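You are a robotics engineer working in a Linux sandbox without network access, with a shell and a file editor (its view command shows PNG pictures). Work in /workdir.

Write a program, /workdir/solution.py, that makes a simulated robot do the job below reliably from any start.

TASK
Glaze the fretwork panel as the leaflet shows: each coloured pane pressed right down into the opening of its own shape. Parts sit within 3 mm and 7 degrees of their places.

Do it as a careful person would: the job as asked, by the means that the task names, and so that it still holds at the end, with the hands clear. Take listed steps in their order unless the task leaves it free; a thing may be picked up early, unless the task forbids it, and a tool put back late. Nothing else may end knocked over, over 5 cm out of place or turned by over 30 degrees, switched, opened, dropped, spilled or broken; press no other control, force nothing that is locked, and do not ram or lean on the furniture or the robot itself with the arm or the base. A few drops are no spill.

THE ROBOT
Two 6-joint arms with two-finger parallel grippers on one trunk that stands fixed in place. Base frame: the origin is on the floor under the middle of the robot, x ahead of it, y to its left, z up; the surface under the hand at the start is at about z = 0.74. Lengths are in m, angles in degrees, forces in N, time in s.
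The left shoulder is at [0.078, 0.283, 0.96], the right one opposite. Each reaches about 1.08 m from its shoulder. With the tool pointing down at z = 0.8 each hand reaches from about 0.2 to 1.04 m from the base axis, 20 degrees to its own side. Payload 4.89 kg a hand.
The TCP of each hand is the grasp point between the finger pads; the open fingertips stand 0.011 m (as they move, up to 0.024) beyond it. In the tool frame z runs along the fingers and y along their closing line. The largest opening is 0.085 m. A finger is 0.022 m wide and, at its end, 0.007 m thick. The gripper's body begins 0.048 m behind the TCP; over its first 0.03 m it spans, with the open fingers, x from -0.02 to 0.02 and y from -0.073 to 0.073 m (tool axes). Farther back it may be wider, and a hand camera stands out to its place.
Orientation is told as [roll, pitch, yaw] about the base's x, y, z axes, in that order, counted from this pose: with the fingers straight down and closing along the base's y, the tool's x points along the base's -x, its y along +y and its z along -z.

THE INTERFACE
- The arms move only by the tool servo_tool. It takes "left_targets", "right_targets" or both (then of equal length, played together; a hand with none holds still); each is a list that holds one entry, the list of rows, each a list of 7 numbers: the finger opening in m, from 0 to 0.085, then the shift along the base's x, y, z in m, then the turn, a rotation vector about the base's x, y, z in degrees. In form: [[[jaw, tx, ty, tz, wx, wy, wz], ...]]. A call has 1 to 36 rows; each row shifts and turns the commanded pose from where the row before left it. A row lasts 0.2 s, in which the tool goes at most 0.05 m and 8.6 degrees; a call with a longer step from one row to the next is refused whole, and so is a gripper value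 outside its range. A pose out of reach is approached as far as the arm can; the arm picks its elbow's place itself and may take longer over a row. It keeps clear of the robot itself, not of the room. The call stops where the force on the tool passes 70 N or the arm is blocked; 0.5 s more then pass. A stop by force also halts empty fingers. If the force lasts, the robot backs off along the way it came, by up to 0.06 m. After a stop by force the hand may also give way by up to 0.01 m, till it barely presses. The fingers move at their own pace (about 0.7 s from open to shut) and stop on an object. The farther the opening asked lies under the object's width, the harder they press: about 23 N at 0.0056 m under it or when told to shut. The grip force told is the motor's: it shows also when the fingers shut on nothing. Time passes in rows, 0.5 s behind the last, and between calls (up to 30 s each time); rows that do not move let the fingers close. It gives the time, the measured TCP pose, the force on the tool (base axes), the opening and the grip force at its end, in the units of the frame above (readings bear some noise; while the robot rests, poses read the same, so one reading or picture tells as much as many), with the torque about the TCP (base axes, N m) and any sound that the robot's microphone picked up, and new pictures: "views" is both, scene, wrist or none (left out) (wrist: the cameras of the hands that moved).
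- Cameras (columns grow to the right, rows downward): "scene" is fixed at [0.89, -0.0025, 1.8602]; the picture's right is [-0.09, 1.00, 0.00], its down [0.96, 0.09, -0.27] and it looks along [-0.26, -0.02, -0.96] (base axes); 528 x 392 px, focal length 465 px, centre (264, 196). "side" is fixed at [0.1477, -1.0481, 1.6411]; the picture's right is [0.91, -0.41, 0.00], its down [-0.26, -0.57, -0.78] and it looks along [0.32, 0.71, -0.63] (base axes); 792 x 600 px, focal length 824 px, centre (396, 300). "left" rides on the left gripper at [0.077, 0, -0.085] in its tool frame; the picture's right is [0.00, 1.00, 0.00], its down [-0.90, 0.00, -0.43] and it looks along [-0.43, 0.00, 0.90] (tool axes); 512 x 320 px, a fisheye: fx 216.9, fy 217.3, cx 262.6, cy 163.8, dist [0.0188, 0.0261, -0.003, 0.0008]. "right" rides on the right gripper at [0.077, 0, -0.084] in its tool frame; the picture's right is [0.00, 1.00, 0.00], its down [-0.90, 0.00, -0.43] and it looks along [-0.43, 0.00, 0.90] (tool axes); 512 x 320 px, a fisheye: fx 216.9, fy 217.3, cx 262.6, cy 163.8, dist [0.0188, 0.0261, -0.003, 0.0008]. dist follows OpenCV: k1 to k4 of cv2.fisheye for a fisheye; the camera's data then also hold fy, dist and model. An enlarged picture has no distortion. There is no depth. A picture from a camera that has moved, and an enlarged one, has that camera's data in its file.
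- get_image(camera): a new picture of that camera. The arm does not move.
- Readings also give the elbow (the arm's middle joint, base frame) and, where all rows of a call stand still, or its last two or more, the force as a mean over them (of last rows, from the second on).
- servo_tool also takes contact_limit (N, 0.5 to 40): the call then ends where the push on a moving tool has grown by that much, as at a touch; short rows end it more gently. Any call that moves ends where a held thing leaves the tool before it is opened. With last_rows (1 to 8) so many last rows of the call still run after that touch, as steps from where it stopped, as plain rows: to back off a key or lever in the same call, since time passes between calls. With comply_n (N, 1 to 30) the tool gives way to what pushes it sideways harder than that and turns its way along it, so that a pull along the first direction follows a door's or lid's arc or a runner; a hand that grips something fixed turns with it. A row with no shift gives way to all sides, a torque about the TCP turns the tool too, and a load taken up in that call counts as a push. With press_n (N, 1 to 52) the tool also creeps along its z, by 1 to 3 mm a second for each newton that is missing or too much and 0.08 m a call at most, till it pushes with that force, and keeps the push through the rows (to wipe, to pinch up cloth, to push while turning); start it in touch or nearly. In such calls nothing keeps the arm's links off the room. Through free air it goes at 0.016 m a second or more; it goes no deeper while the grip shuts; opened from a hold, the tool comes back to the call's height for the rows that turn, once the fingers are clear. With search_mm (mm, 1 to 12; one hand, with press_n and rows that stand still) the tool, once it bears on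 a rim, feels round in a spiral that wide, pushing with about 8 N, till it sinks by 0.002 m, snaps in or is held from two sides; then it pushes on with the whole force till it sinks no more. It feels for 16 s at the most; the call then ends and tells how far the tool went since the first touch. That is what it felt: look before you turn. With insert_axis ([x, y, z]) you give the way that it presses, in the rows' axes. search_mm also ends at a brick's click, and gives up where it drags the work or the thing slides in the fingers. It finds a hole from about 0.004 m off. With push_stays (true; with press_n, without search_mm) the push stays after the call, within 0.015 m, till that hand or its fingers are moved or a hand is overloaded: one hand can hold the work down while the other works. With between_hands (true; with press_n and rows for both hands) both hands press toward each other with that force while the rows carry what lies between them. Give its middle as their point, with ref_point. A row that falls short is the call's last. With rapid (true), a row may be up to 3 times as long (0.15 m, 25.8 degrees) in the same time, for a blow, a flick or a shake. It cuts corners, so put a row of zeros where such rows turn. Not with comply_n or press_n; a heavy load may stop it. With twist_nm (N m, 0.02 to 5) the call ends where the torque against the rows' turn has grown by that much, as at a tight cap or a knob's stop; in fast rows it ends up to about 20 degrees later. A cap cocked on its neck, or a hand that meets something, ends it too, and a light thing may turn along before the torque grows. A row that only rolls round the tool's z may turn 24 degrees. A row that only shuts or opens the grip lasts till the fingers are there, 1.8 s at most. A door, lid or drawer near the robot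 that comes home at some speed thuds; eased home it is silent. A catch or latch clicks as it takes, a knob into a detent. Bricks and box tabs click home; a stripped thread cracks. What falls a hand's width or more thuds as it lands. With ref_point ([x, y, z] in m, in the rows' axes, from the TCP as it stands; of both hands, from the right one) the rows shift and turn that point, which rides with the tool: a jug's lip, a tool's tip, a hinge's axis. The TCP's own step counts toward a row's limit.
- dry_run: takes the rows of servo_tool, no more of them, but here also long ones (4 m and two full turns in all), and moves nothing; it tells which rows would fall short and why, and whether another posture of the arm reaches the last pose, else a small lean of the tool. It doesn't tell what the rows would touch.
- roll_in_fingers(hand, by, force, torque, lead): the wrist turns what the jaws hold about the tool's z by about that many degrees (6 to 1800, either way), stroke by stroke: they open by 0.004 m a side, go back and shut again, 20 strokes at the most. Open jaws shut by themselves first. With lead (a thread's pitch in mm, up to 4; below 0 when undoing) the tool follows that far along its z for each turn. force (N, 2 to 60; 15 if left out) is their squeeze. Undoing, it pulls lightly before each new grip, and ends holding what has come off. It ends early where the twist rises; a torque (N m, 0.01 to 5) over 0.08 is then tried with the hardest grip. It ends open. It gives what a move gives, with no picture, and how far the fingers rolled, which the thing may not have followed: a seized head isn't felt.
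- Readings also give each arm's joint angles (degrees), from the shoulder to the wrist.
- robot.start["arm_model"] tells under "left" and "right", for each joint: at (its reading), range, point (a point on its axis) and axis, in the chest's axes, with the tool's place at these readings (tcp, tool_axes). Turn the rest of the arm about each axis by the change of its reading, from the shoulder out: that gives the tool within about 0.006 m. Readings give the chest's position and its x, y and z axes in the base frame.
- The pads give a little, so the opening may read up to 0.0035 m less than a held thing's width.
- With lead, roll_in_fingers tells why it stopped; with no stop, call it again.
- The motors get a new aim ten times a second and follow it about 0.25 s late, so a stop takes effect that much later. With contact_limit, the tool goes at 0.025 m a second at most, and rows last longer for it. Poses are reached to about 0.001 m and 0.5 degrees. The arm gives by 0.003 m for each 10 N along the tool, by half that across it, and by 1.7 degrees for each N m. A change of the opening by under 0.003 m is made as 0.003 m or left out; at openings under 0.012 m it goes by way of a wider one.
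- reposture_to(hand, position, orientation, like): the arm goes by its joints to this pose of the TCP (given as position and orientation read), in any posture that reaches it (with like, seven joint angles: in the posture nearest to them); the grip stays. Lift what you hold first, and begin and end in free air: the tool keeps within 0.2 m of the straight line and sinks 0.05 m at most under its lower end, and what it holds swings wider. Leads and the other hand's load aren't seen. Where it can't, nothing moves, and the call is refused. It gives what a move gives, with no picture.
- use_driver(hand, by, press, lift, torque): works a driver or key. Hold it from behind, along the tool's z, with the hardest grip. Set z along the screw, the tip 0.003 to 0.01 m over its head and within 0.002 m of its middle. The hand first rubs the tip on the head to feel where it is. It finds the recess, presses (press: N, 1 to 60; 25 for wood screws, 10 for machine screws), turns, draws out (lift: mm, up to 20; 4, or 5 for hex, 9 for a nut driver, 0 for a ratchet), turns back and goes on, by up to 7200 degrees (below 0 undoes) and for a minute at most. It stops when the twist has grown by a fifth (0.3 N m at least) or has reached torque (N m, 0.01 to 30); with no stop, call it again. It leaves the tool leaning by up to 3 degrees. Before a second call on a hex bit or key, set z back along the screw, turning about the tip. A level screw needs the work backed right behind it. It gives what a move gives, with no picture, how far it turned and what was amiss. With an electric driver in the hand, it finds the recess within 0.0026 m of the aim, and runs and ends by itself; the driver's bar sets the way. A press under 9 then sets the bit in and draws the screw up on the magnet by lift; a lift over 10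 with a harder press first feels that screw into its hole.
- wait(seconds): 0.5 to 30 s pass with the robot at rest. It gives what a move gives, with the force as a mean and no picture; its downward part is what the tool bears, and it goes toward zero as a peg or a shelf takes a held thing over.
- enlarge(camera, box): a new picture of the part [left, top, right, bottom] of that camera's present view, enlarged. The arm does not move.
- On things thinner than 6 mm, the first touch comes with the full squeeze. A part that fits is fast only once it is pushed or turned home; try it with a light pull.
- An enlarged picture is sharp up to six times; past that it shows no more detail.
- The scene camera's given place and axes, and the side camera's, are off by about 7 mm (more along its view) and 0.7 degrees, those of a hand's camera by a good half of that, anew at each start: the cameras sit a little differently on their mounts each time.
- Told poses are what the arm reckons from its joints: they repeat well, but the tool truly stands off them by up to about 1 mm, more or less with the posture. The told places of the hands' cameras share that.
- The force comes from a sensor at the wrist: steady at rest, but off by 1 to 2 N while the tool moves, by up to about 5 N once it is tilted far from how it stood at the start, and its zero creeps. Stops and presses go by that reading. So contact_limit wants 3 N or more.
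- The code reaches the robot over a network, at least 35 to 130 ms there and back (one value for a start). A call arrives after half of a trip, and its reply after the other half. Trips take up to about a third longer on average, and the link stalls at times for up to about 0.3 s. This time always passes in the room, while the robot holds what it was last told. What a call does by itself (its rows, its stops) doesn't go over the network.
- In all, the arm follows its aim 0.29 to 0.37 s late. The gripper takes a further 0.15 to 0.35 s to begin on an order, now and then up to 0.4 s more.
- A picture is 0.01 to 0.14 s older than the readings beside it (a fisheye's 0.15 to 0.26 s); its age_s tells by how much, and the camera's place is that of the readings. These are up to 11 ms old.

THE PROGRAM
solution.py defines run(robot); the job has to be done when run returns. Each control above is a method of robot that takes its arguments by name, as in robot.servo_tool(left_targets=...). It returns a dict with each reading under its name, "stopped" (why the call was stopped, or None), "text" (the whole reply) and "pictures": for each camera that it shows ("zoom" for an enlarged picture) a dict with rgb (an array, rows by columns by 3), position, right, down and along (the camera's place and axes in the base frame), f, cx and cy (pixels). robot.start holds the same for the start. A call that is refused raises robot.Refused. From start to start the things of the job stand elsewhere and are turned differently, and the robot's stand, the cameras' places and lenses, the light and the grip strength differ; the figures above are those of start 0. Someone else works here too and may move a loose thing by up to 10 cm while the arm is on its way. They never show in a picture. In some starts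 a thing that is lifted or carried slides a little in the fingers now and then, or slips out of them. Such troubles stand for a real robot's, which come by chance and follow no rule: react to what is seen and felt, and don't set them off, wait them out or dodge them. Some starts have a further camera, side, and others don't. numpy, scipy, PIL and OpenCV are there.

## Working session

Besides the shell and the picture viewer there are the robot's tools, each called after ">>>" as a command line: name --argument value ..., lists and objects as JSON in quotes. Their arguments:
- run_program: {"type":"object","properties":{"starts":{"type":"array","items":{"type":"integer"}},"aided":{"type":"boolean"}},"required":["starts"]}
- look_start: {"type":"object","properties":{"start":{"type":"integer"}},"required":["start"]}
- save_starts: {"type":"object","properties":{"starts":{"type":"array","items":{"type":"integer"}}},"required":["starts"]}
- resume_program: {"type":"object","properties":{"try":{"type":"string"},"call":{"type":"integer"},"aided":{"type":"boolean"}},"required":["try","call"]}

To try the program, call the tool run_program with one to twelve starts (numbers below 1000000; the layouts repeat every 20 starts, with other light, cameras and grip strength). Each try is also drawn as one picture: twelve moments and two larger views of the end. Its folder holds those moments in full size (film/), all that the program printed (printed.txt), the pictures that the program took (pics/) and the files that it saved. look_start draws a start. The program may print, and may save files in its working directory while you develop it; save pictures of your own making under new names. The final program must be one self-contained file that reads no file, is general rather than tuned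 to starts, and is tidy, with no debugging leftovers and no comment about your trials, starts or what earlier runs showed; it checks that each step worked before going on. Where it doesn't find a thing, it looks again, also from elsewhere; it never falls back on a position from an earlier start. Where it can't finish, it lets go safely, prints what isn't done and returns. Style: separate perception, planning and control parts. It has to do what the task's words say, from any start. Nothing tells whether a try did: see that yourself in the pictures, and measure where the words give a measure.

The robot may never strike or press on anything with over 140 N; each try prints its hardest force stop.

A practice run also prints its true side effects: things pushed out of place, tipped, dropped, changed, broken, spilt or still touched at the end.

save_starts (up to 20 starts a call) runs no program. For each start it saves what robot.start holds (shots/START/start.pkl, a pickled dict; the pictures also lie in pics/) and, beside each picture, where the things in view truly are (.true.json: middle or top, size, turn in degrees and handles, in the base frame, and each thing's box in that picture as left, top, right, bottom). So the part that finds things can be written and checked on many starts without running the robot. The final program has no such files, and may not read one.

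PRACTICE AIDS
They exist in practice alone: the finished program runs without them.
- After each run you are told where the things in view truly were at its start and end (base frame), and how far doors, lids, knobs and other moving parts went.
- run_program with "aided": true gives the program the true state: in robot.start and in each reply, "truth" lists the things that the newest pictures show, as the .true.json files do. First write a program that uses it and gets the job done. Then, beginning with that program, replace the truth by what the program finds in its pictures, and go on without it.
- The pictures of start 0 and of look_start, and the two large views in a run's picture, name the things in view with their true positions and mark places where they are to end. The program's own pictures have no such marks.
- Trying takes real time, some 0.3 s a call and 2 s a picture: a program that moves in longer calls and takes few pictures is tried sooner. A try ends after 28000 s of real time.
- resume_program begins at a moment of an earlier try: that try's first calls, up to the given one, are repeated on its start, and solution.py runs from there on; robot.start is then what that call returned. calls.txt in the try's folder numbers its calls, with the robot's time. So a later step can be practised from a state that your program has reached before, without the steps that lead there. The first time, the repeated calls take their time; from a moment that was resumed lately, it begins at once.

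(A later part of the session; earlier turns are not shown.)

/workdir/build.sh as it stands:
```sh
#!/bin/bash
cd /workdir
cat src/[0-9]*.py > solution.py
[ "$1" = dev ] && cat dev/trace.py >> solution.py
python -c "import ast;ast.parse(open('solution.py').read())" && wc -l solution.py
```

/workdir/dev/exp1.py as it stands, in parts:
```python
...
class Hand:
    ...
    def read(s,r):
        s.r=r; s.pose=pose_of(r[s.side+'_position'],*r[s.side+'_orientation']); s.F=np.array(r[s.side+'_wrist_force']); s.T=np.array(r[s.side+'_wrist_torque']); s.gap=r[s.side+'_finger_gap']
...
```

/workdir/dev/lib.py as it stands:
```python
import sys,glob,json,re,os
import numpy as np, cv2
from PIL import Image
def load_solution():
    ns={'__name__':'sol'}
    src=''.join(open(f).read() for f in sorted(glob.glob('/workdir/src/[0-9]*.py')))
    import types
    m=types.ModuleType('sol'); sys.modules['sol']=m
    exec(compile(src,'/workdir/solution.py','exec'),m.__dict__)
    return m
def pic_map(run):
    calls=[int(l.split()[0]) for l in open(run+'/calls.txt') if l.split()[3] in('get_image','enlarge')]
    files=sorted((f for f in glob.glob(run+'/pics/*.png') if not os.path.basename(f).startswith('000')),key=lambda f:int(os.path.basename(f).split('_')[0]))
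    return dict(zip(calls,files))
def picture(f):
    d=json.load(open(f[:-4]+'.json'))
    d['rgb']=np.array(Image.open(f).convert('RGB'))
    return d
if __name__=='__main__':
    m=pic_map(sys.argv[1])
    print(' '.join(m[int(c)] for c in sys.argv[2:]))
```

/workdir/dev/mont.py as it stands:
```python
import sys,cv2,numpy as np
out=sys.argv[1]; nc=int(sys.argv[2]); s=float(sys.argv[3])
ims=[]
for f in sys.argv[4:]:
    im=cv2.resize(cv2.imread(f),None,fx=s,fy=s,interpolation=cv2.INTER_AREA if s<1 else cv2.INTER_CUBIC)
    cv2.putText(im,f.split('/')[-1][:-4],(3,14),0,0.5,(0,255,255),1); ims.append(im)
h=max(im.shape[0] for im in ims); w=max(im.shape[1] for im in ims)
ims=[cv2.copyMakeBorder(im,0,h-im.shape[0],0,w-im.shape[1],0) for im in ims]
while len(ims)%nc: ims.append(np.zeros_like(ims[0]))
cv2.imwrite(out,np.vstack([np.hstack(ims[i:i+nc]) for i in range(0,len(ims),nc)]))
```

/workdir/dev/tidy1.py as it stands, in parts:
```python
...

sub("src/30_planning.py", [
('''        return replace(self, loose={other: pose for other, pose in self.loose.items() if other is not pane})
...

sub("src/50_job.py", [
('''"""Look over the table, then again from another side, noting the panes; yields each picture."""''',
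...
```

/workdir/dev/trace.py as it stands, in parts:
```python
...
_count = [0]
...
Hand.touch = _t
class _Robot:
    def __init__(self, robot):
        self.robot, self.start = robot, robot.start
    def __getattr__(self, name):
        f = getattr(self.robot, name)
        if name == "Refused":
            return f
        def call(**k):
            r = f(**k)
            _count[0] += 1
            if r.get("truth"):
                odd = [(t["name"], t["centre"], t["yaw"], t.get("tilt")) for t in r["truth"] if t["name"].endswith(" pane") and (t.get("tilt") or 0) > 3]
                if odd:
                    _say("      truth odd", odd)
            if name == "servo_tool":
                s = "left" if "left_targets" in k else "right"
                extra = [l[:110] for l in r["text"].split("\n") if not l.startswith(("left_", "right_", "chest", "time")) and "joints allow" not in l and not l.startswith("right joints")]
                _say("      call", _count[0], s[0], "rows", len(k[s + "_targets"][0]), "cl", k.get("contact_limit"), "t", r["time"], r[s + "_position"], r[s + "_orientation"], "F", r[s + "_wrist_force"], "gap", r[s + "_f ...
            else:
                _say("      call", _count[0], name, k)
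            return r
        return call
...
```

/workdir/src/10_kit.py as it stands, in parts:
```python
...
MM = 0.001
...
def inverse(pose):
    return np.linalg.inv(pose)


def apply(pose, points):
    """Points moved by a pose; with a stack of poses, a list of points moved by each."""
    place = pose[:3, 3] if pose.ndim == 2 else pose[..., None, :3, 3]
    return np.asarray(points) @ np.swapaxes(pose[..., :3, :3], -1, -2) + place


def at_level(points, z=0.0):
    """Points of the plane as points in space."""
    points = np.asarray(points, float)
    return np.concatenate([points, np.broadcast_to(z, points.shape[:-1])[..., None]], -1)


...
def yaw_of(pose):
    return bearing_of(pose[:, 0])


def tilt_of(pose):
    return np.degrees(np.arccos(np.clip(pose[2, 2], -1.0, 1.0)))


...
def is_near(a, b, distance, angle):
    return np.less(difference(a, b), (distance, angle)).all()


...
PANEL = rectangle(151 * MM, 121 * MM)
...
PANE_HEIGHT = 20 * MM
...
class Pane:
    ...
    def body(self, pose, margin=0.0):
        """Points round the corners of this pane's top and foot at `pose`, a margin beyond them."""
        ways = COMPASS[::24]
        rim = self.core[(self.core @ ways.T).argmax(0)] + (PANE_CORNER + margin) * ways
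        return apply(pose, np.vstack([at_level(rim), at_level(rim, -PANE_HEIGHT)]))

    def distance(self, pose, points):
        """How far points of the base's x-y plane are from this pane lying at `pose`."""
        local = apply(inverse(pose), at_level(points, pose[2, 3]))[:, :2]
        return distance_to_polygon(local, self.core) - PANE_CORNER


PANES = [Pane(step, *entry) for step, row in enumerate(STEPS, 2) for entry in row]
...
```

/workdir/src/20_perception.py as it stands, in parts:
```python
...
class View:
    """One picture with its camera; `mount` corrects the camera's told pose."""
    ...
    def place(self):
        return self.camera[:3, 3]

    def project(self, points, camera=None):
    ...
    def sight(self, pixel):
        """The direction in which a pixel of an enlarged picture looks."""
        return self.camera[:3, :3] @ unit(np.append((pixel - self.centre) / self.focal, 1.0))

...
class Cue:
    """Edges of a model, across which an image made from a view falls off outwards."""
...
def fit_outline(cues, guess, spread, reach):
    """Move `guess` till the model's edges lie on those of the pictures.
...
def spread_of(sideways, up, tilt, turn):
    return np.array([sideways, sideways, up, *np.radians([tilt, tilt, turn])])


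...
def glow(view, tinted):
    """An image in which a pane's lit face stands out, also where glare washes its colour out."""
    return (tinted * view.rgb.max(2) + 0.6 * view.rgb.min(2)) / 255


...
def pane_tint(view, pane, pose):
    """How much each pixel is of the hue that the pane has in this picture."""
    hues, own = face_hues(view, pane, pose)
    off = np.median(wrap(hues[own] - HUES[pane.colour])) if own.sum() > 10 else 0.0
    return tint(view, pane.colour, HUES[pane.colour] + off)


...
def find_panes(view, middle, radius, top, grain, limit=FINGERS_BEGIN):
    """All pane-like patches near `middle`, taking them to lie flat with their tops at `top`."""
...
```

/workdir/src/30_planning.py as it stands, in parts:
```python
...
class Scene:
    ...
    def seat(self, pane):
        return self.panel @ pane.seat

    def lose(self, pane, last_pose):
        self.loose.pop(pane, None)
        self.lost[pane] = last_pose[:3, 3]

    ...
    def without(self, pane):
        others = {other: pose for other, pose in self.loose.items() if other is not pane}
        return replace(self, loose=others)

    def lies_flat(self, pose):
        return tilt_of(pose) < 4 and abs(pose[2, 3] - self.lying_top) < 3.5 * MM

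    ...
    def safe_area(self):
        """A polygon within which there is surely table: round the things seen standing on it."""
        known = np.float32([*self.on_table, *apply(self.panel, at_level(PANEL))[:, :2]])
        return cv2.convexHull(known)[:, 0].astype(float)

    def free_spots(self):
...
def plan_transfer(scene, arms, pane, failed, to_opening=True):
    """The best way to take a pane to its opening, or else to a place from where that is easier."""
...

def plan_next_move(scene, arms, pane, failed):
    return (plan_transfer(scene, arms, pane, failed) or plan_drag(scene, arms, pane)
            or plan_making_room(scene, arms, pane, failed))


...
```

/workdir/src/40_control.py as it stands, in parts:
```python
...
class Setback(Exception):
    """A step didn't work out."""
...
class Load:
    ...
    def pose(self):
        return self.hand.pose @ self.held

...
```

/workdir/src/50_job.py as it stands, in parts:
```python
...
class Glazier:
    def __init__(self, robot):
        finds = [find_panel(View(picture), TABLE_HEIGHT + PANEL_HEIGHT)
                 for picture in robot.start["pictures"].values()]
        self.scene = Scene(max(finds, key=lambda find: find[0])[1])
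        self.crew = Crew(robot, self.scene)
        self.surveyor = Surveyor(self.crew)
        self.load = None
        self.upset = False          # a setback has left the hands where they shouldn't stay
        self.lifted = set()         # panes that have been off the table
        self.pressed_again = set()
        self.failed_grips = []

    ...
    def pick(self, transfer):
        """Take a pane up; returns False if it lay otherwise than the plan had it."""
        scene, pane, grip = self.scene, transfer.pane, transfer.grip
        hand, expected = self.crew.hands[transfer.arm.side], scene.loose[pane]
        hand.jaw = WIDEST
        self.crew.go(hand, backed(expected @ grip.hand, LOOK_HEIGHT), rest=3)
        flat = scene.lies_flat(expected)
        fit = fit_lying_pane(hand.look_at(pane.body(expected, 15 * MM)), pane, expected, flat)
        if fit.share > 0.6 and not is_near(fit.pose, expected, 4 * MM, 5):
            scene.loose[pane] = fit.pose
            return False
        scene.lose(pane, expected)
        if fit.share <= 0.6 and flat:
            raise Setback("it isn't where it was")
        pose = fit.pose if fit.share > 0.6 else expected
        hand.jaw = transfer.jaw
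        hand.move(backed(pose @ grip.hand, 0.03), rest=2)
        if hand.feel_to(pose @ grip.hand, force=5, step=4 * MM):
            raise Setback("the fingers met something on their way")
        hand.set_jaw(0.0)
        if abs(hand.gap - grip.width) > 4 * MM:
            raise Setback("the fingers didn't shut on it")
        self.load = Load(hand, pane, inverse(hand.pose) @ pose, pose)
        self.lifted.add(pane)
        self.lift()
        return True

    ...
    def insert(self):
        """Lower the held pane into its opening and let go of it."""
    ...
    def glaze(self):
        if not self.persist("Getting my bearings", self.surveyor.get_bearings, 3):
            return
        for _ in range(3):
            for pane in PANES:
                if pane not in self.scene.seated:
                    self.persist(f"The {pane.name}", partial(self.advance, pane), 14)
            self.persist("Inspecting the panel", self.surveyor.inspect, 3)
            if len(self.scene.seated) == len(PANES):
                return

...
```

View /tmp/m1.png

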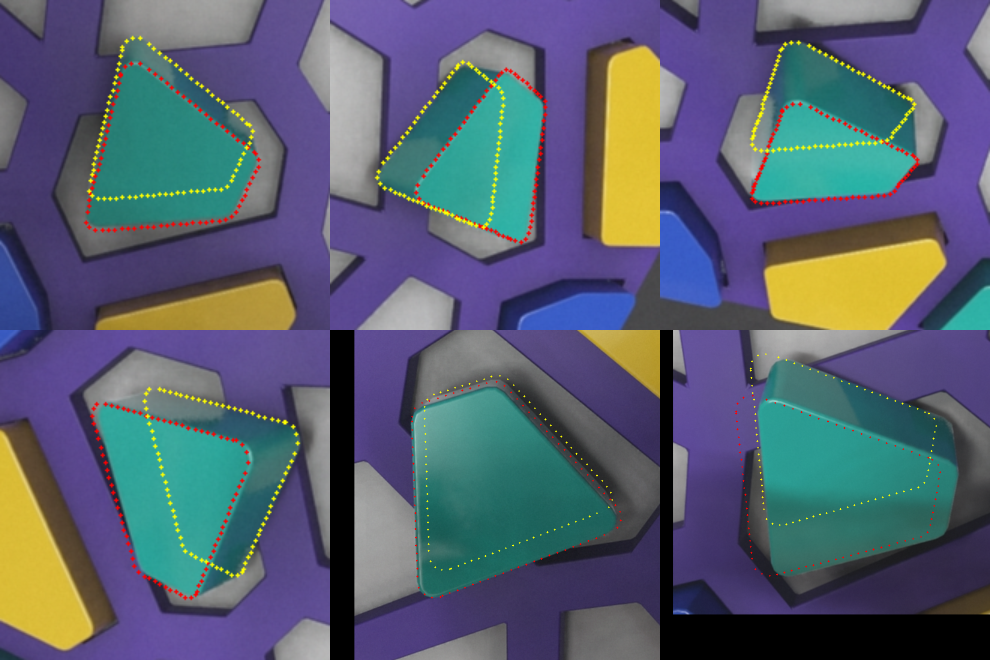

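```bash
cd /workdir && P=runs/015_start1000/pics && python dev/mont.py /tmp/m1.png 3 0.5 $P/{291,303,305}_zoom.png; sed -n 250,258p runs/015_start1000/calls.txt; python - <<'EOF'
import sys; sys.path.insert(0,'dev')
from lib import *
S=load_solution()
for n in (291,305):
    v=S.View(picture(f'runs/015_start1000/pics/{n}_zoom.png'))
    s=v.sight(v.centre); p=v.place+s*(0.76-v.place[2])/s[2]
    print(n,[(S.PANES.index(b.pane),np.round(b.pose[:2,3],3),round(S.yaw_of(b.pose))) for b in S.find_panes(v,p,0.1,0.76,0.0005,30)])
EOF
```

```text
250 505.2 s enlarge
251 506.9 s servo_tool
252 509.4 s servo_tool
253 512.2 s servo_tool
254 513.5 s servo_tool
255 515.8 s servo_tool
256 520.4 s servo_tool
257 525.1 s servo_tool
258 525.2 s enlarge
291 [(10, array([0.681, 0.437]), 84)]
305 [(10, array([0.765, 0.385]), 88)]
```

View /tmp/m1.png

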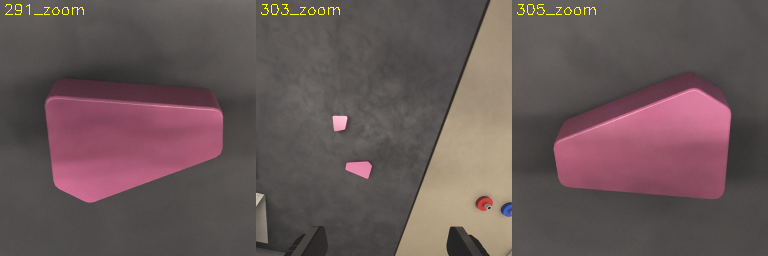

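```bash
cd /workdir && cat > dev/edit.py <<'EOF'
def sub(path, pairs):
    s = open(path).read()
    for a, b in pairs:
        assert s.count(a) == 1, (path, s.count(a), a)
        s = s.replace(a, b)
    open(path, "w").write(s)
EOF
python - <<'EOF'
import sys; sys.path.insert(0,'dev')
from edit import sub
sub("src/50_job.py", [
('''        if fit.share > 0.6 and not is_near(fit.pose, expected, 4 * MM, 5):
            scene.loose[pane] = fit.pose
            return False
        scene.lose(pane, expected)
        if fit.share <= 0.6 and flat:
            raise Setback("it isn't where it was")
        pose = fit.pose if fit.share > 0.6 else expected
''','''        pose = fit.pose if fit.share > 0.6 else expected
        self.replanning = not (self.replanning or is_near(pose, expected, 4 * MM, 5))
        if self.replanning:
            scene.loose[pane] = pose
            return False
        scene.lose(pane, expected)
        if fit.share <= 0.6 and flat:
            raise Setback("it isn't where it was")
'''),
('''        """Take a pane up; returns False if it lay otherwise than the plan had it."""
''','''        """Take a pane up; returns False, but not twice running, if it calls for a new plan."""
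'''),
('''        self.lifted = set()         # panes that have been off the table
''','''        self.replanning = False     # the last look at a pane called for a new plan
        self.lifted = set()         # panes that have been off the table
'''),
('''partial(self.advance, pane), 14)''','''partial(self.advance, pane), 24)'''),
])
sub("src/30_planning.py", [
('''def plan_next_move(scene, arms, pane, failed):
''','''def plan_next_move(scene, arms, pane, failed):
    for other in scene.lying_over(pane):
        return plan_transfer(scene, arms, other, failed, to_opening=False)
'''),
('''    def lies_flat(self, pose):
''','''    def lying_over(self, pane):
        """The other loose panes that cover some of a pane's opening."""
        rim = pane.body(self.seat(pane))[:, :2]
        return [other for other, pose in self.without(pane).loose.items()
                if cv2.intersectConvexConvex(hull_of(rim), hull_of(other.body(pose)[:, :2]))[0] > 0]

    def lies_flat(self, pose):
'''),
('''        known = np.float32([*self.on_table, *apply(self.panel, at_level(PANEL))[:, :2]])
        return cv2.convexHull(known)[:, 0].astype(float)
''','''        return hull_of([*self.on_table, *apply(self.panel, at_level(PANEL))[:, :2]])
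'''),
])
EOF
grep -n "convexHull" src/*.py
```

```text
src/20_perception.py:452:                hull = cv2.convexHull(cv2.findNonZero(np.uint8(patch)))[:, 0] * grain + low
src/20_perception.py:481:            cv2.fillConvexPoly(mask, cv2.convexHull(np.int32(outline)), 0)
src/20_perception.py:504:        hull = cv2.convexHull(np.int32(patch))[:, 0]
```

```bash
cd /workdir && python - <<'EOF'
import sys; sys.path.insert(0,'dev')
from edit import sub
sub("src/30_planning.py", [
('''    for other in scene.lying_over(pane):
        return plan_transfer(scene, arms, other, failed, to_opening=False)
''','''    in_the_way = scene.lying_over(pane)
    if in_the_way:
        return plan_transfer(scene, arms, in_the_way[0], failed, to_opening=False)
'''),
('''        rim = pane.body(self.seat(pane))[:, :2]
        return [other for other, pose in self.without(pane).loose.items()
                if cv2.intersectConvexConvex(hull_of(rim), hull_of(other.body(pose)[:, :2]))[0] > 0]
''','''        def covers(other, pose):
            points = at_level(np.vstack([other.outline, other.outline / 2]), -PANE_HEIGHT / 2)
            return pane.distance(self.seat(pane), apply(pose, points)[:, :2]).min() < 0

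        return [other for other, pose in self.without(pane).loose.items() if covers(other, pose)]
'''),
('''        return hull_of([*self.on_table, *apply(self.panel, at_level(PANEL))[:, :2]])
''','''        known = np.float32([*self.on_table, *apply(self.panel, at_level(PANEL))[:, :2]])
        return cv2.convexHull(known)[:, 0].astype(float)
'''),
])
sub("dev/trace.py", [
('''class _Robot:
''','''import pickle as _pickle
_held, _truth = [], [None]
_fit_held = fit_held_pane
def fit_held_pane(view, pane, guess, hand, tips):
    r = _fit_held(view, pane, guess, hand, tips)
    _held.append(dict(call=_count[0], pane=PANES.index(pane), guess=guess, hand=hand, tips=tips, camera=view.camera, pose=r.pose, share=r.share, truth=_truth[0]))
    _pickle.dump(_held, open("held.pkl", "wb"))
    return r
class _Robot:
'''),
('''            if r.get("truth"):
''','''            if r.get("truth"):
                _truth[0] = r["truth"]
'''),
])
EOF
./build.sh dev
```

```text
2059 solution.py
```

>>> run_program --starts '[1005,1006,2003,2011,2019,2001]' --aided true

```text
start 1005: the program ran to its end; ended at 878 s after 442 calls; force stops 0; side effects: none; picture: runs/017_start1005/film.png
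truly, at the start (base frame, m): fretwork panel middle [0.788, -0.139, 0.752], turned -86.0 degrees; blue pane middle [0.776, -0.389, 0.75], turned -159.0 degrees; yellow pane middle [0.884, -0.454, 0.75], turned -86.0 degrees; teal pane middle [0.512, -0.357, 0.75], turned 164.0 degrees; pink pane middle [0.667, 0.217, 0.75], turned -104.0 degrees; teal pane middle [0.783, -0.488, 0.75], turned -74.0 degrees; pink pane middle [0.75, 0.309, 0.75], turned 63.0 degrees; blue pane middle [0.869, -0.347, 0.75], turned -10.0 degrees; yellow pane middle [0.648, -0.533, 0.75], turned -147.0 degrees; yellow pane middle [0.627, 0.111, 0.75], turned -92.0 degrees; blue pane middle [0.819, 0.2, 0.75], turned -53.0 degrees; pink pane middle [0.931, 0.184, 0.75], turned -133.0 degrees; teal pane middle [0.858, 0.07, 0.75], turned -170.0 degrees; pink pane middle [0.827, -0.608, 0.75], turned 63.0 degrees; teal pane middle [0.844, 0.291, 0.75], turned -113.0 degrees; yellow pane middle [0.767, 0.081, 0.75], turned -118.0 degrees
truly, at the end (base frame, m): fretwork panel middle [0.788, -0.139, 0.752], turned -86.0 degrees; blue pane middle [0.698, -0.044, 0.766], turned -86.0 degrees; yellow pane middle [0.704, -0.126, 0.766], turned -86.0 degrees; teal pane middle [0.705, -0.204, 0.766], turned -86.0 degrees; pink pane middle [0.706, -0.262, 0.766], turned -86.0 degrees; teal pane middle [0.753, -0.039, 0.766], turned -86.0 degrees; pink pane middle [0.76, -0.123, 0.766], turned -86.0 degrees; blue pane middle [0.769, -0.195, 0.766], turned -86.0 degrees; yellow pane middle [0.768, -0.255, 0.766], turned -86.0 degrees; yellow pane middle [0.825, -0.03, 0.766], turned -86.0 degrees; blue pane middle [0.806, -0.1, 0.766], turned -86.0 degrees; pink pane middle [0.825, -0.178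, 0.766], turned -86.0 degrees; teal pane middle [0.83, -0.25, 0.766], turned -86.0 degrees; pink pane middle [0.865, -0.015, 0.766], turned -86.0 degrees; teal pane middle [0.866, -0.083, 0.766], turned -86.0 degrees; yellow pane middle [0.867, -0.153, 0.766], turned -86.0 degrees
The pink pane of step 2: it has slid too far in the fingers.
The pink pane of step 2: the fingers didn't shut on it.
All panes are pressed into their openings.

start 1006: the program ran to its end; ended at 1064 s after 530 calls; force stops 0; side effects: none; picture: runs/017_start1006/film.png
truly, at the start (base frame, m): fretwork panel middle [0.856, -0.003, 0.752], turned -92.0 degrees; blue pane middle [0.825, -0.214, 0.75], turned -148.0 degrees; yellow pane middle [1.022, -0.281, 0.75], turned -78.0 degrees; teal pane middle [0.695, -0.283, 0.75], turned -120.0 degrees; pink pane middle [0.715, 0.363, 0.75], turned -70.0 degrees; teal pane middle [0.841, -0.323, 0.75], turned -89.0 degrees; pink pane middle [0.737, 0.456, 0.75], turned -66.0 degrees; blue pane middle [0.946, -0.218, 0.75], turned -4.0 degrees; yellow pane middle [0.692, -0.397, 0.75], turned -108.0 degrees; yellow pane middle [0.661, 0.127, 0.75], turned -74.0 degrees; blue pane middle [0.831, 0.329, 0.75], turned -55.0 degrees; pink pane middle [0.942, 0.321, 0.75], turned -104.0 degrees; teal pane middle [0.947, 0.215, 0.75], turned -145.0 degrees; pink pane middle [0.93, -0.37, 0.75], turned -26.0 degrees; teal pane middle [0.87, 0.433, 0.75], turned -102.0 degrees; yellow pane middle [0.828, 0.221, 0.75], turned -129.0 degrees
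truly, at the end (base frame, m): fretwork panel middle [0.856, -0.003, 0.752], turned -92.0 degrees; blue pane middle [0.776, 0.1, 0.766], turned -92.0 degrees; yellow pane middle [0.774, 0.019, 0.766], turned -91.0 degrees; teal pane middle [0.768, -0.06, 0.766], turned -92.0 degrees; pink pane middle [0.762, -0.119, 0.766], turned -92.0 degrees; teal pane middle [0.831, 0.099, 0.766], turned -92.0 degrees; pink pane middle [0.831, 0.015, 0.766], turned -92.0 degrees; blue pane middle [0.83, -0.058, 0.766], turned -92.0 degrees; yellow pane middle [0.824, -0.116, 0.766], turned -92.0 degrees; yellow pane middle [0.903, 0.102, 0.766], turned -92.0 degrees; blue pane middle [0.877, 0.033, 0.766], turned -92.0 degrees; pink pane middle [0.889, -0.046, 0.766], turned -92.0 degrees; teal pane middle [0.887, -0.119, 0.766], turned -92.0 degrees; pink pane middle [0.945, 0.111, 0.766], turned -92.0 degrees; teal pane middle [0.939, 0.044, 0.766], turned -92.0 degrees; yellow pane middle [0.933, -0.026, 0.766], turned -91.0 degrees
The pink pane of step 3: it won't go into its opening.
The pink pane of step 3: it has slid too far in the fingers.
The pink pane of step 5: it isn't where it was.
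All panes are pressed into their openings.

start 2003: the program ran to its end; ended at 726 s after 374 calls; force stops 0; side effects: none; picture: runs/017_start2003/film.png
truly, at the start (base frame, m): fretwork panel middle [0.763, 0.019, 0.752], turned -89.0 degrees; blue pane middle [0.749, -0.202, 0.75], turned -129.0 degrees; yellow pane middle [0.938, -0.313, 0.75], turned -107.0 degrees; teal pane middle [0.532, -0.282, 0.75], turned 0.0 degrees; pink pane middle [0.605, 0.336, 0.75], turned -54.0 degrees; teal pane middle [0.771, -0.307, 0.75], turned -80.0 degrees; pink pane middle [0.693, 0.446, 0.75], turned -69.0 degrees; blue pane middle [0.852, -0.235, 0.75], turned -13.0 degrees; yellow pane middle [0.692, -0.403, 0.75], turned -152.0 degrees; yellow pane middle [0.615, 0.244, 0.75], turned -58.0 degrees; blue pane middle [0.76, 0.344, 0.75], turned -74.0 degrees; pink pane middle [0.876, 0.327, 0.75], turned -90.0 degrees; teal pane middle [0.879, 0.242, 0.75], turned -149.0 degrees; pink pane middle [0.847, -0.343, 0.75], turned -135.0 degrees; teal pane middle [0.859, 0.438, 0.75], turned -124.0 degrees; yellow pane middle [0.767, 0.231, 0.75], turned -118.0 degrees
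truly, at the end (base frame, m): fretwork panel middle [0.763, 0.019, 0.752], turned -89.0 degrees; blue pane middle [0.677, 0.118, 0.766], turned -89.0 degrees; yellow pane middle [0.679, 0.036, 0.766], turned -88.0 degrees; teal pane middle [0.677, -0.042, 0.766], turned -89.0 degrees; pink pane middle [0.677, -0.101, 0.766], turned -89.0 degrees; teal pane middle [0.732, 0.121, 0.766], turned -88.0 degrees; pink pane middle [0.737, 0.036, 0.766], turned -89.0 degrees; blue pane middle [0.741, -0.036, 0.766], turned -88.0 degrees; yellow pane middle [0.738, -0.096, 0.766], turned -89.0 degrees; yellow pane middle [0.804, 0.126, 0.766], turned -88.0 degrees; blue pane middle [0.783, 0.057, 0.766], turned -89.0 degrees; pink pane middle [0.798, -0.022, 0.766], turned -88.0 degrees; teal pane middle [0.799, -0.094, 0.766], turned -89.0 degrees; pink pane middle [0.845, 0.138, 0.766], turned -89.0 degrees; teal pane middle [0.843, 0.071, 0.766], turned -89.0 degrees; yellow pane middle [0.841, 0.0, 0.766], turned -89.0 degrees
All panes are pressed into their openings.

start 2011: the program ran to its end; ended at 914 s after 432 calls; force stops 0; side effects: none; picture: runs/017_start2011/film.png
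truly, at the start (base frame, m): fretwork panel middle [0.757, -0.15, 0.752], turned 170.0 degrees; blue pane middle [0.74, -0.346, 0.75], turned -156.0 degrees; yellow pane middle [0.923, -0.459, 0.75], turned 59.0 degrees; teal pane middle [0.554, -0.346, 0.75], turned -94.0 degrees; pink pane middle [0.7, 0.061, 0.75], turned -79.0 degrees; teal pane middle [0.786, -0.476, 0.75], turned -102.0 degrees; pink pane middle [0.618, 0.283, 0.75], turned -37.0 degrees; blue pane middle [0.857, -0.347, 0.75], turned 114.0 degrees; yellow pane middle [0.616, -0.518, 0.75], turned -119.0 degrees; yellow pane middle [0.614, 0.089, 0.75], turned -77.0 degrees; blue pane middle [0.782, 0.202, 0.75], turned -74.0 degrees; pink pane middle [0.912, 0.185, 0.75], turned -114.0 degrees; teal pane middle [0.902, 0.046, 0.75], turned -172.0 degrees; pink pane middle [0.896, -0.561, 0.75], turned -16.0 degrees; teal pane middle [0.899, 0.307, 0.75], turned 129.0 degrees; yellow pane middle [0.787, 0.056, 0.75], turned -143.0 degrees
truly, at the end (base frame, m): fretwork panel middle [0.757, -0.15, 0.752], turned 170.0 degrees; blue pane middle [0.87, -0.085, 0.766], turned 170.0 degrees; yellow pane middle [0.791, -0.072, 0.766], turned 170.0 degrees; teal pane middle [0.714, -0.053, 0.766], turned 170.0 degrees; pink pane middle [0.657, -0.04, 0.766], turned 169.0 degrees; teal pane middle [0.864, -0.139, 0.766], turned 170.0 degrees; pink pane middle [0.78, -0.127, 0.766], turned 170.0 degrees; blue pane middle [0.707, -0.117, 0.766], turned 170.0 degrees; yellow pane middle [0.649, -0.101, 0.766], turned 170.0 degrees; yellow pane middle [0.854, -0.211, 0.766], turned 170.0 degrees; blue pane middle [0.791, -0.178, 0.766], turned 170.0 degrees; pink pane middle [0.71, -0.175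, 0.766], turned 170.0 degrees; teal pane middle [0.639, -0.163, 0.766], turned 169.0 degrees; pink pane middle [0.857, -0.255, 0.766], turned 170.0 degrees; teal pane middle [0.793, -0.238, 0.766], turned 169.0 degrees; yellow pane middle [0.722, -0.223, 0.766], turned 170.0 degrees
The blue pane of step 2: the fingers didn't shut on it.
The teal pane of step 2: stopped in row 5 (left hand): the held thing left the tool; the commanded pose is now the measured one.
The teal pane of step 2: stopped in row 12 (left hand): the held thing left the tool; the commanded pose is now the measured one.
All panes are pressed into their openings.

start 2019: the program ran to its end; ended at 749 s after 377 calls; force stops 0; side effects: none; picture: runs/017_start2019/film.png
truly, at the start (base frame, m): fretwork panel middle [0.81, -0.043, 0.752], turned -88.0 degrees; blue pane middle [0.774, -0.26, 0.75], turned -149.0 degrees; yellow pane middle [0.888, -0.345, 0.75], turned -52.0 degrees; teal pane middle [0.623, -0.318, 0.75], turned -69.0 degrees; pink pane middle [0.685, 0.258, 0.75], turned -77.0 degrees; teal pane middle [0.755, -0.361, 0.75], turned -95.0 degrees; pink pane middle [0.588, 0.369, 0.75], turned -35.0 degrees; blue pane middle [0.874, -0.263, 0.75], turned -9.0 degrees; yellow pane middle [0.578, -0.415, 0.75], turned -100.0 degrees; yellow pane middle [0.615, 0.166, 0.75], turned -80.0 degrees; blue pane middle [0.8, 0.29, 0.75], turned -73.0 degrees; pink pane middle [0.934, 0.277, 0.75], turned -131.0 degrees; teal pane middle [0.865, 0.183, 0.75], turned -180.0 degrees; pink pane middle [0.68, -0.453, 0.75], turned 13.0 degrees; teal pane middle [0.799, 0.412, 0.75], turned -147.0 degrees; yellow pane middle [0.781, 0.176, 0.75], turned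 -121.0 degrees
truly, at the end (base frame, m): fretwork panel middle [0.81, -0.043, 0.752], turned -88.0 degrees; blue pane middle [0.724, 0.054, 0.766], turned -88.0 degrees; yellow pane middle [0.726, -0.027, 0.766], turned -88.0 degrees; teal pane middle [0.725, -0.106, 0.766], turned -88.0 degrees; pink pane middle [0.724, -0.164, 0.766], turned -88.0 degrees; teal pane middle [0.779, 0.058, 0.766], turned -88.0 degrees; pink pane middle [0.783, -0.027, 0.766], turned -89.0 degrees; blue pane middle [0.788, -0.099, 0.766], turned -89.0 degrees; yellow pane middle [0.786, -0.159, 0.766], turned -88.0 degrees; yellow pane middle [0.851, 0.065, 0.766], turned -88.0 degrees; blue pane middle [0.829, -0.006, 0.766], turned -88.0 degrees; pink pane middle [0.846, -0.084, 0.766], turned -88.0 degrees; teal pane middle [0.847, -0.157, 0.766], turned -88.0 degrees; pink pane middle [0.892, 0.077, 0.766], turned -88.0 degrees; teal pane middle [0.889, 0.009, 0.766], turned -89.0 degrees; yellow pane middle [0.888, -0.062, 0.766], turned -88.0 degrees
All panes are pressed into their openings.

start 2001: the program ran to its end; ended at 727 s after 374 calls; force stops 0; side effects: none; picture: runs/017_start2001/film.png
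truly, at the start (base frame, m): fretwork panel middle [0.659, 0.061, 0.752], turned -85.0 degrees; blue pane middle [0.625, -0.164, 0.75], turned -148.0 degrees; yellow pane middle [0.686, -0.257, 0.75], turned -45.0 degrees; teal pane middle [0.367, -0.251, 0.75], turned 126.0 degrees; pink pane middle [0.516, 0.401, 0.75], turned -73.0 degrees; teal pane middle [0.584, -0.257, 0.75], turned -89.0 degrees; pink pane middle [0.409, 0.437, 0.75], turned -87.0 degrees; blue pane middle [0.758, -0.158, 0.75], turned 1.0 degrees; yellow pane middle [0.449, -0.346, 0.75], turned -122.0 degrees; yellow pane middle [0.521, 0.29, 0.75], turned -34.0 degrees; blue pane middle [0.622, 0.374, 0.75], turned -61.0 degrees; pink pane middle [0.734, 0.374, 0.75], turned -107.0 degrees; teal pane middle [0.756, 0.284, 0.75], turned -152.0 degrees; pink pane middle [0.68, -0.393, 0.75], turned 11.0 degrees; teal pane middle [0.671, 0.473, 0.75], turned -117.0 degrees; yellow pane middle [0.627, 0.28, 0.75], turned -123.0 degrees
truly, at the end (base frame, m): fretwork panel middle [0.659, 0.061, 0.752], turned -85.0 degrees; blue pane middle [0.566, 0.154, 0.766], turned -85.0 degrees; yellow pane middle [0.575, 0.073, 0.766], turned -85.0 degrees; teal pane middle [0.579, -0.006, 0.766], turned -84.0 degrees; pink pane middle [0.58, -0.065, 0.766], turned -85.0 degrees; teal pane middle [0.621, 0.16, 0.766], turned -85.0 degrees; pink pane middle [0.631, 0.077, 0.766], turned -85.0 degrees; blue pane middle [0.641, 0.005, 0.766], turned -85.0 degrees; yellow pane middle [0.642, -0.055, 0.766], turned -85.0 degrees; yellow pane middle [0.694, 0.172, 0.766], turned -85.0 degrees; blue pane middle [0.676, 0.1, 0.766], turned -85.0 degrees; pink pane middle [0.697, 0.022, 0.766], turned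 -85.0 degrees; teal pane middle [0.702, -0.049, 0.766], turned -85.0 degrees; pink pane middle [0.734, 0.186, 0.766], turned -85.0 degrees; teal pane middle [0.736, 0.118, 0.766], turned -85.0 degrees; yellow pane middle [0.738, 0.048, 0.766], turned -85.0 degrees
All panes are pressed into their openings.
```

```bash
cd /workdir && cat > dev/held_test.py <<'EOF'
import sys,pickle; sys.path.insert(0,'dev')
from lib import *
S=load_solution()
def cases(pattern='runs/*/held.pkl'):
    for f in sorted(glob.glob(pattern)):
        run=os.path.dirname(f); m=pic_map(run); last=None
        for h in pickle.load(open(f,'rb')):
            v=S.View(picture(m[h['call']])); v.camera=h['camera']
            p=S.PANES[h['pane']]
            first=last is None or last['pane']!=h['pane'] or h['call']-last['call']>9
            held=np.linalg.inv(h['hand'])@h['guess'] if first else held
            last=h
            t=None
            if h['truth']:
                c=[t for t in h['truth'] if t['name'].startswith(p.colour) and np.linalg.norm(np.array(t['centre'])-h['guess'][:3,3])<0.03]
                t=c[0] if c else None
            yield run[5:],h,v,p,first,t,h['hand']@held
def centre(p,T):
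    mid=(p.outline.max(0)+p.outline.min(0))/2
    return S.apply(T,np.array([*mid,-0.01]))
def err(p,T,t):
    return (centre(p,T)-t['centre'])*1000
if __name__=='__main__':
    for run,h,v,p,first,t,g in cases():
        if t is None or not first: continue
        e0,e1=err(p,h['guess'],t),err(p,h['pose'],t)
        if max(np.abs(e0).max(),np.abs(e1).max())>1.8 or (t.get('tilt') or 0)>1:
            print(run,h['call'],'#%d'%h['pane'],'lean %.0f'%S.tilt_of(h['hand']),'guess err',np.round(e0,1),'fit err',np.round(e1,1),'sh %.2f'%h['share'],'tilt true',t.get('tilt'),'fit %.1f'%S.tilt_of(h['pose']))
EOF
python dev/held_test.py
```

```text
017_start1005 114 #3 lean 12 guess err [ 1.3 -0.9 -0.5] fit err [ -5.    5.  -10.6] sh 0.79 tilt true 0 fit 2.0
017_start1005 182 #4 lean 12 guess err [-0.3  0.9 -1.4] fit err [ 0.   1.5 -2.2] sh 0.97 tilt true 0 fit 0.5
017_start1005 286 #8 lean 0 guess err [-0.   0.2 -0.9] fit err [ 0.   1.4 -2.2] sh 0.93 tilt true 0 fit 0.2
017_start1005 307 #9 lean 0 guess err [ 0.4 -0.8 -1.1] fit err [ 0.1  0.3 -1.9] sh 0.76 tilt true 0 fit 0.2
017_start1005 409 #14 lean 0 guess err [ 0.4 -0.1 -1.3] fit err [ 0.5  0.8 -2.3] sh 0.97 tilt true 0 fit 0.1
017_start1005 429 #15 lean 0 guess err [-0.7  0.2 -1.3] fit err [ 1.   0.5 -2. ] sh 1.00 tilt true 0 fit 0.2
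017_start1006 73 #1 lean 32 guess err [-0.9 -0.5 -1.1] fit err [ 0.1 -0.3 -2.3] sh 0.87 tilt true 0 fit 0.1
017_start1006 127 #3 lean 12 guess err [ 0.2 -0.9 -1.8] fit err [ 0.2  0.3 -2.5] sh 0.82 tilt true 0 fit 0.1
017_start1006 148 #4 lean 32 guess err [ 9.4 -0.6 -0.7] fit err [-0.1  0.4 -4. ] sh 0.96 tilt true 1 fit 0.8
017_start1006 169 #5 lean 22 guess err [ 0.3  0.  -1. ] fit err [-0.8  3.  -5.1] sh 0.94 tilt true 0 fit 1.8
017_start1006 239 #5 lean 22 guess err [ 0.   0.4 -1.5] fit err [-0.7  3.5 -4.8] sh 0.92 tilt true 0 fit 1.9
017_start1006 292 #5 lean 22 guess err [ 0.2  0.4 -1.6] fit err [-0.   0.6 -2.8] sh 0.92 tilt true 0 fit 0.2
017_start1006 312 #6 lean 0 guess err [ 0.3  0.1 -1.6] fit err [ 0.8  0.5 -2. ] sh 0.96 tilt true 0 fit 0.2
017_start1006 395 #10 lean 1 guess err [ 0.7 -0.1 -1.6] fit err [ 0.9 -0.  -2.4] sh 0.85 tilt true 0 fit 0.2
017_start1006 416 #11 lean 12 guess err [-0.4  0.9  1.9] fit err [-0.3  1.2 -0.3] sh 0.98 tilt true 4 fit 3.8
017_start1006 447 #12 lean 0 guess err [ 0.3  0.2 -2.4] fit err [ 1.3  0.1 -1.9] sh 0.81 tilt true 0 fit 0.3
017_start1006 490 #14 lean 22 guess err [-0.4  1.2 -0.7] fit err [-5.2 -0.  -4.2] sh 0.72 tilt true 0 fit 20.7
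017_start2001 134 #4 lean 1 guess err [ 0.6  0.5 -1.7] fit err [ 1.   0.3 -2.5] sh 0.90 tilt true 0 fit 0.4
017_start2001 155 #5 lean 0 guess err [ 0.3  0.5 -1.9] fit err [ 0.5  1.3 -2.4] sh 0.98 tilt true 0 fit 0.3
017_start2001 257 #10 lean 0 guess err [ 0.1  0.4 -1.4] fit err [ 0.2  1.  -2.3] sh 0.88 tilt true 0 fit 0.3
017_start2001 299 #12 lean 0 guess err [-0.1  0.6 -1.8] fit err [ 0.6  0.5 -2.1] sh 0.82 tilt true 0 fit 0.1
017_start2001 361 #15 lean 0 guess err [ 0.6  0.1 -1.3] fit err [ 0.6  0.2 -1.8] sh 1.00 tilt true 0 fit 0.4
017_start2003 298 #12 lean 0 guess err [ 0.1 -0.  -1.6] fit err [ 0.7 -0.5 -2. ] sh 0.82 tilt true 0 fit 0.1
017_start2011 152 #2 lean 12 guess err [-0.2  0.7  1.5] fit err [0.2 1.2 0.1] sh 0.87 tilt true 3 fit 3.9
017_start2011 193 #4 lean 12 guess err [ 0.1 -0.7  0. ] fit err [-3.9 -2.4 -7.1] sh 0.93 tilt true 0 fit 4.4
017_start2019 72 #1 lean 22 guess err [-0.4  0.6 -1.7] fit err [-0.5  1.2 -2.4] sh 0.87 tilt true 0 fit 0.4
017_start2019 92 #2 lean 12 guess err [-0.7  0.6 -2.2] fit err [-0.5  1.  -2.4] sh 0.96 tilt true 0 fit 0.3
017_start2019 135 #4 lean 32 guess err [ 0.1  0.2 -1.4] fit err [ 0.5  0.2 -2. ] sh 0.96 tilt true 0 fit 0.2
017_start2019 303 #12 lean 0 guess err [ 0.9  0.6 -1.5] fit err [ 1.1  1.2 -1.9] sh 0.82 tilt true 0 fit 0.2
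```

```bash
cd /workdir && cat > dev/held_show.py <<'EOF'
import sys; sys.path.insert(0,'dev')
from held_test import *
want=[tuple(a.split(':')) for a in sys.argv[1:]]
rows=[]
for run,h,v,p,first,t,g in cases():
    if (run.split('start')[1],str(h['call'])) not in want: continue
    px=v.project(p.body(h['guess'],0.008)); lo=np.int32(px.min(0)); hi=np.int32(px.max(0)); c=(lo+hi)//2; r=int((hi-lo).max()//2)
    tint=S.pane_tint(v,p,h['guess'])
    ims=[np.uint8(np.clip(v.rgb,0,255)).copy(),np.uint8(np.dstack([np.clip(tint*500,0,255)]*3)),np.uint8(np.dstack([np.clip(S.glow(v,tint)*350,0,255)]*3))]
    for z,col in((-0.0012,(255,0,0)),(-0.02,(255,255,0))):
        for q in v.project(S.apply(h['guess'],S.at_level(p.outline,z)))[::3]: cv2.circle(ims[0],tuple(np.int32(q)),1,col,-1)
    rows.append(np.vstack([cv2.resize(np.pad(im,((300,300),(300,300),(0,0)))[c[1]+300-r:c[1]+300+r,c[0]+300-r:c[0]+300+r],(300,300),interpolation=cv2.INTER_AREA) for im in ims]))
Image.fromarray(np.hstack(rows)).save('/tmp/m1.png')
EOF
python dev/held_show.py 1005:114 1006:169 1006:490 2011:193
```

```text
(no output)
```

View /tmp/m1.png

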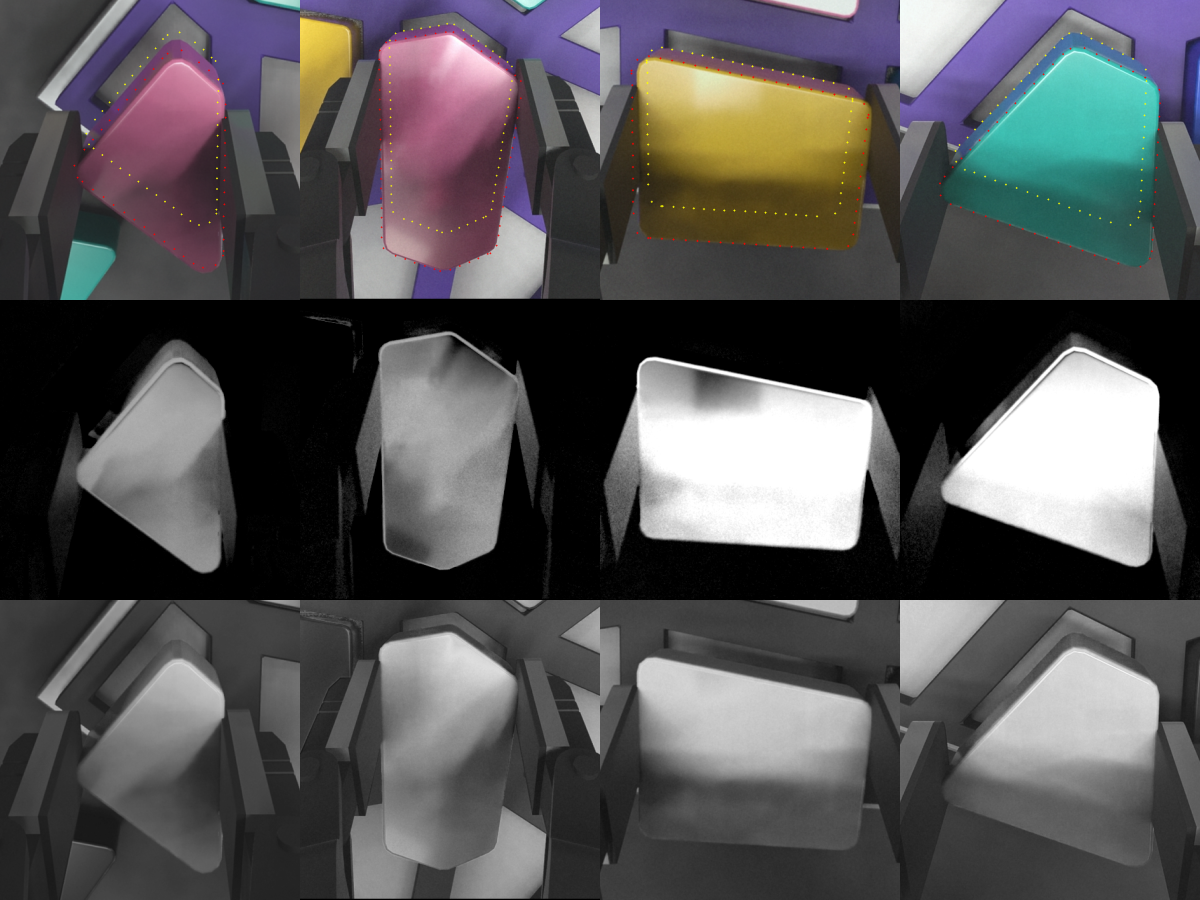

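```bash
cd /workdir && cat > dev/held_var.py <<'EOF'
import sys; sys.path.insert(0,'dev')
from held_test import *
from multiprocessing import Pool
MM=1e-3
def part_cue(view,pane,image,which):
    def edges(pose):
        eye=S.apply(S.inverse(pose),view.place)
        seen=((eye[:2]-pane.outline)*pane.normals).sum(1)>0
        w={'sil':~seen,'top':seen,'foot':seen,'face':seen|True}[which]
        return S.at_level(pane.outline,-S.PANE_HEIGHT if which=='foot' else -S.PANE_BEVEL)[w],S.at_level(pane.normals)[w]
    return S.Cue(view,image,edges)
def variants(v,p,g):
    t=S.pane_tint(v,p,g); gl=S.glow(v,t); lit=t*v.rgb.max(2)/255
    P=lambda im,w:part_cue(v,p,im,w)
    return {'whole':[P(t,'sil'),P(t,'foot')],
            'faceT':[P(t,'face')],'faceG':[P(gl,'face')],'faceL':[P(lit,'face')],
            'silT+topG':[P(t,'sil'),P(gl,'top')],'silT+topL':[P(t,'sil'),P(lit,'top')],
            'allG':[P(t,'sil'),P(gl,'top'),P(t,'foot')],'allL':[P(t,'sil'),P(lit,'top'),P(t,'foot')]}
def job(i):
    run,h,v,p,first,t,g=C[i]; out={}
    for name,cues in variants(v,p,g).items():
        st=S.fit_outline(cues,g,S.spread_of(3*MM,0.4*MM,0.2,3),5*MM)
        sl=S.fit_outline(cues,st.pose,S.spread_of(5*MM,5*MM,8,4),4*MM)
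        out[name]=[(f.share,*err(p,f.pose,t),S.tilt_of(f.pose)) for f in (st,sl)]
    return out
C=[c for c in cases() if c[5] is not None and c[4]]
if __name__=='__main__':
    R=Pool(8).map(job,range(len(C)))
    pickle.dump(R,open('/tmp/R.pkl','wb'))
    print(len(C))
    for name in R[0]:
        a=np.array([r[name] for r in R])
        s=''
        for k in (0,1):
            exy=np.hypot(a[:,k,1],a[:,k,2]); 
            s+=' | share p5 %.2f med %.2f exy med %.1f p90 %.1f n>2.2 %d z mean %.1f sd %.1f tilt p90 %.1f'%(np.percentile(a[:,k,0],5),np.median(a[:,k,0]),np.median(exy),np.percentile(exy,90),(exy>2.2).sum(),a[:,k,3].mean(),a[:,k,3].std(),np.percentile(a[:,k,4],90))
        print('%-10s'%name,s)
EOF
nproc; time OMP_NUM_THREADS=1 python dev/held_var.py
```

```text
2
93
whole       | share p5 0.65 med 0.93 exy med 1.0 p90 1.7 n>2.2 5 z mean -1.2 sd 0.9 tilt p90 0.4 | share p5 0.82 med 0.94 exy med 1.1 p90 1.7 n>2.2 5 z mean -1.4 sd 1.8 tilt p90 1.9
faceT       | share p5 0.52 med 0.80 exy med 1.2 p90 2.5 n>2.2 19 z mean -1.2 sd 1.0 tilt p90 0.6 | share p5 0.69 med 0.90 exy med 1.4 p90 2.9 n>2.2 17 z mean -1.3 sd 1.7 tilt p90 3.3
faceG       | share p5 0.41 med 0.63 exy med 0.9 p90 1.6 n>2.2 3 z mean -0.9 sd 0.9 tilt p90 0.4 | share p5 0.47 med 0.64 exy med 1.0 p90 1.8 n>2.2 5 z mean -1.2 sd 1.7 tilt p90 3.8
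faceL       | share p5 0.45 med 0.77 exy med 0.9 p90 1.6 n>2.2 3 z mean -1.0 sd 0.9 tilt p90 0.4 | share p5 0.48 med 0.78 exy med 1.1 p90 1.8 n>2.2 3 z mean -1.3 sd 1.4 tilt p90 2.0
silT+topG   | share p5 0.64 med 0.86 exy med 1.0 p90 1.7 n>2.2 3 z mean -1.1 sd 0.9 tilt p90 0.4 | share p5 0.70 med 0.87 exy med 1.2 p90 2.0 n>2.2 6 z mean -1.4 sd 1.3 tilt p90 1.8
silT+topL   | share p5 0.55 med 0.88 exy med 0.9 p90 1.6 n>2.2 3 z mean -1.0 sd 0.9 tilt p90 0.4 | share p5 0.59 med 0.90 exy med 1.2 p90 2.0 n>2.2 5 z mean -1.3 sd 1.6 tilt p90 2.2
allG        | share p5 0.71 med 0.86 exy med 1.0 p90 1.5 n>2.2 1 z mean -1.1 sd 0.9 tilt p90 0.4 | share p5 0.73 med 0.87 exy med 1.1 p90 1.7 n>2.2 5 z mean -1.4 sd 1.9 tilt p90 2.0
allL        | share p5 0.66 med 0.88 exy med 1.0 p90 1.5 n>2.2 1 z mean -1.1 sd 0.9 tilt p90 0.4 | share p5 0.68 med 0.89 exy med 1.1 p90 1.8 n>2.2 5 z mean -1.4 sd 2.0 tilt p90 3.6
real	0m30.264s
user	0m53.951s
sys	0m0.428s
```

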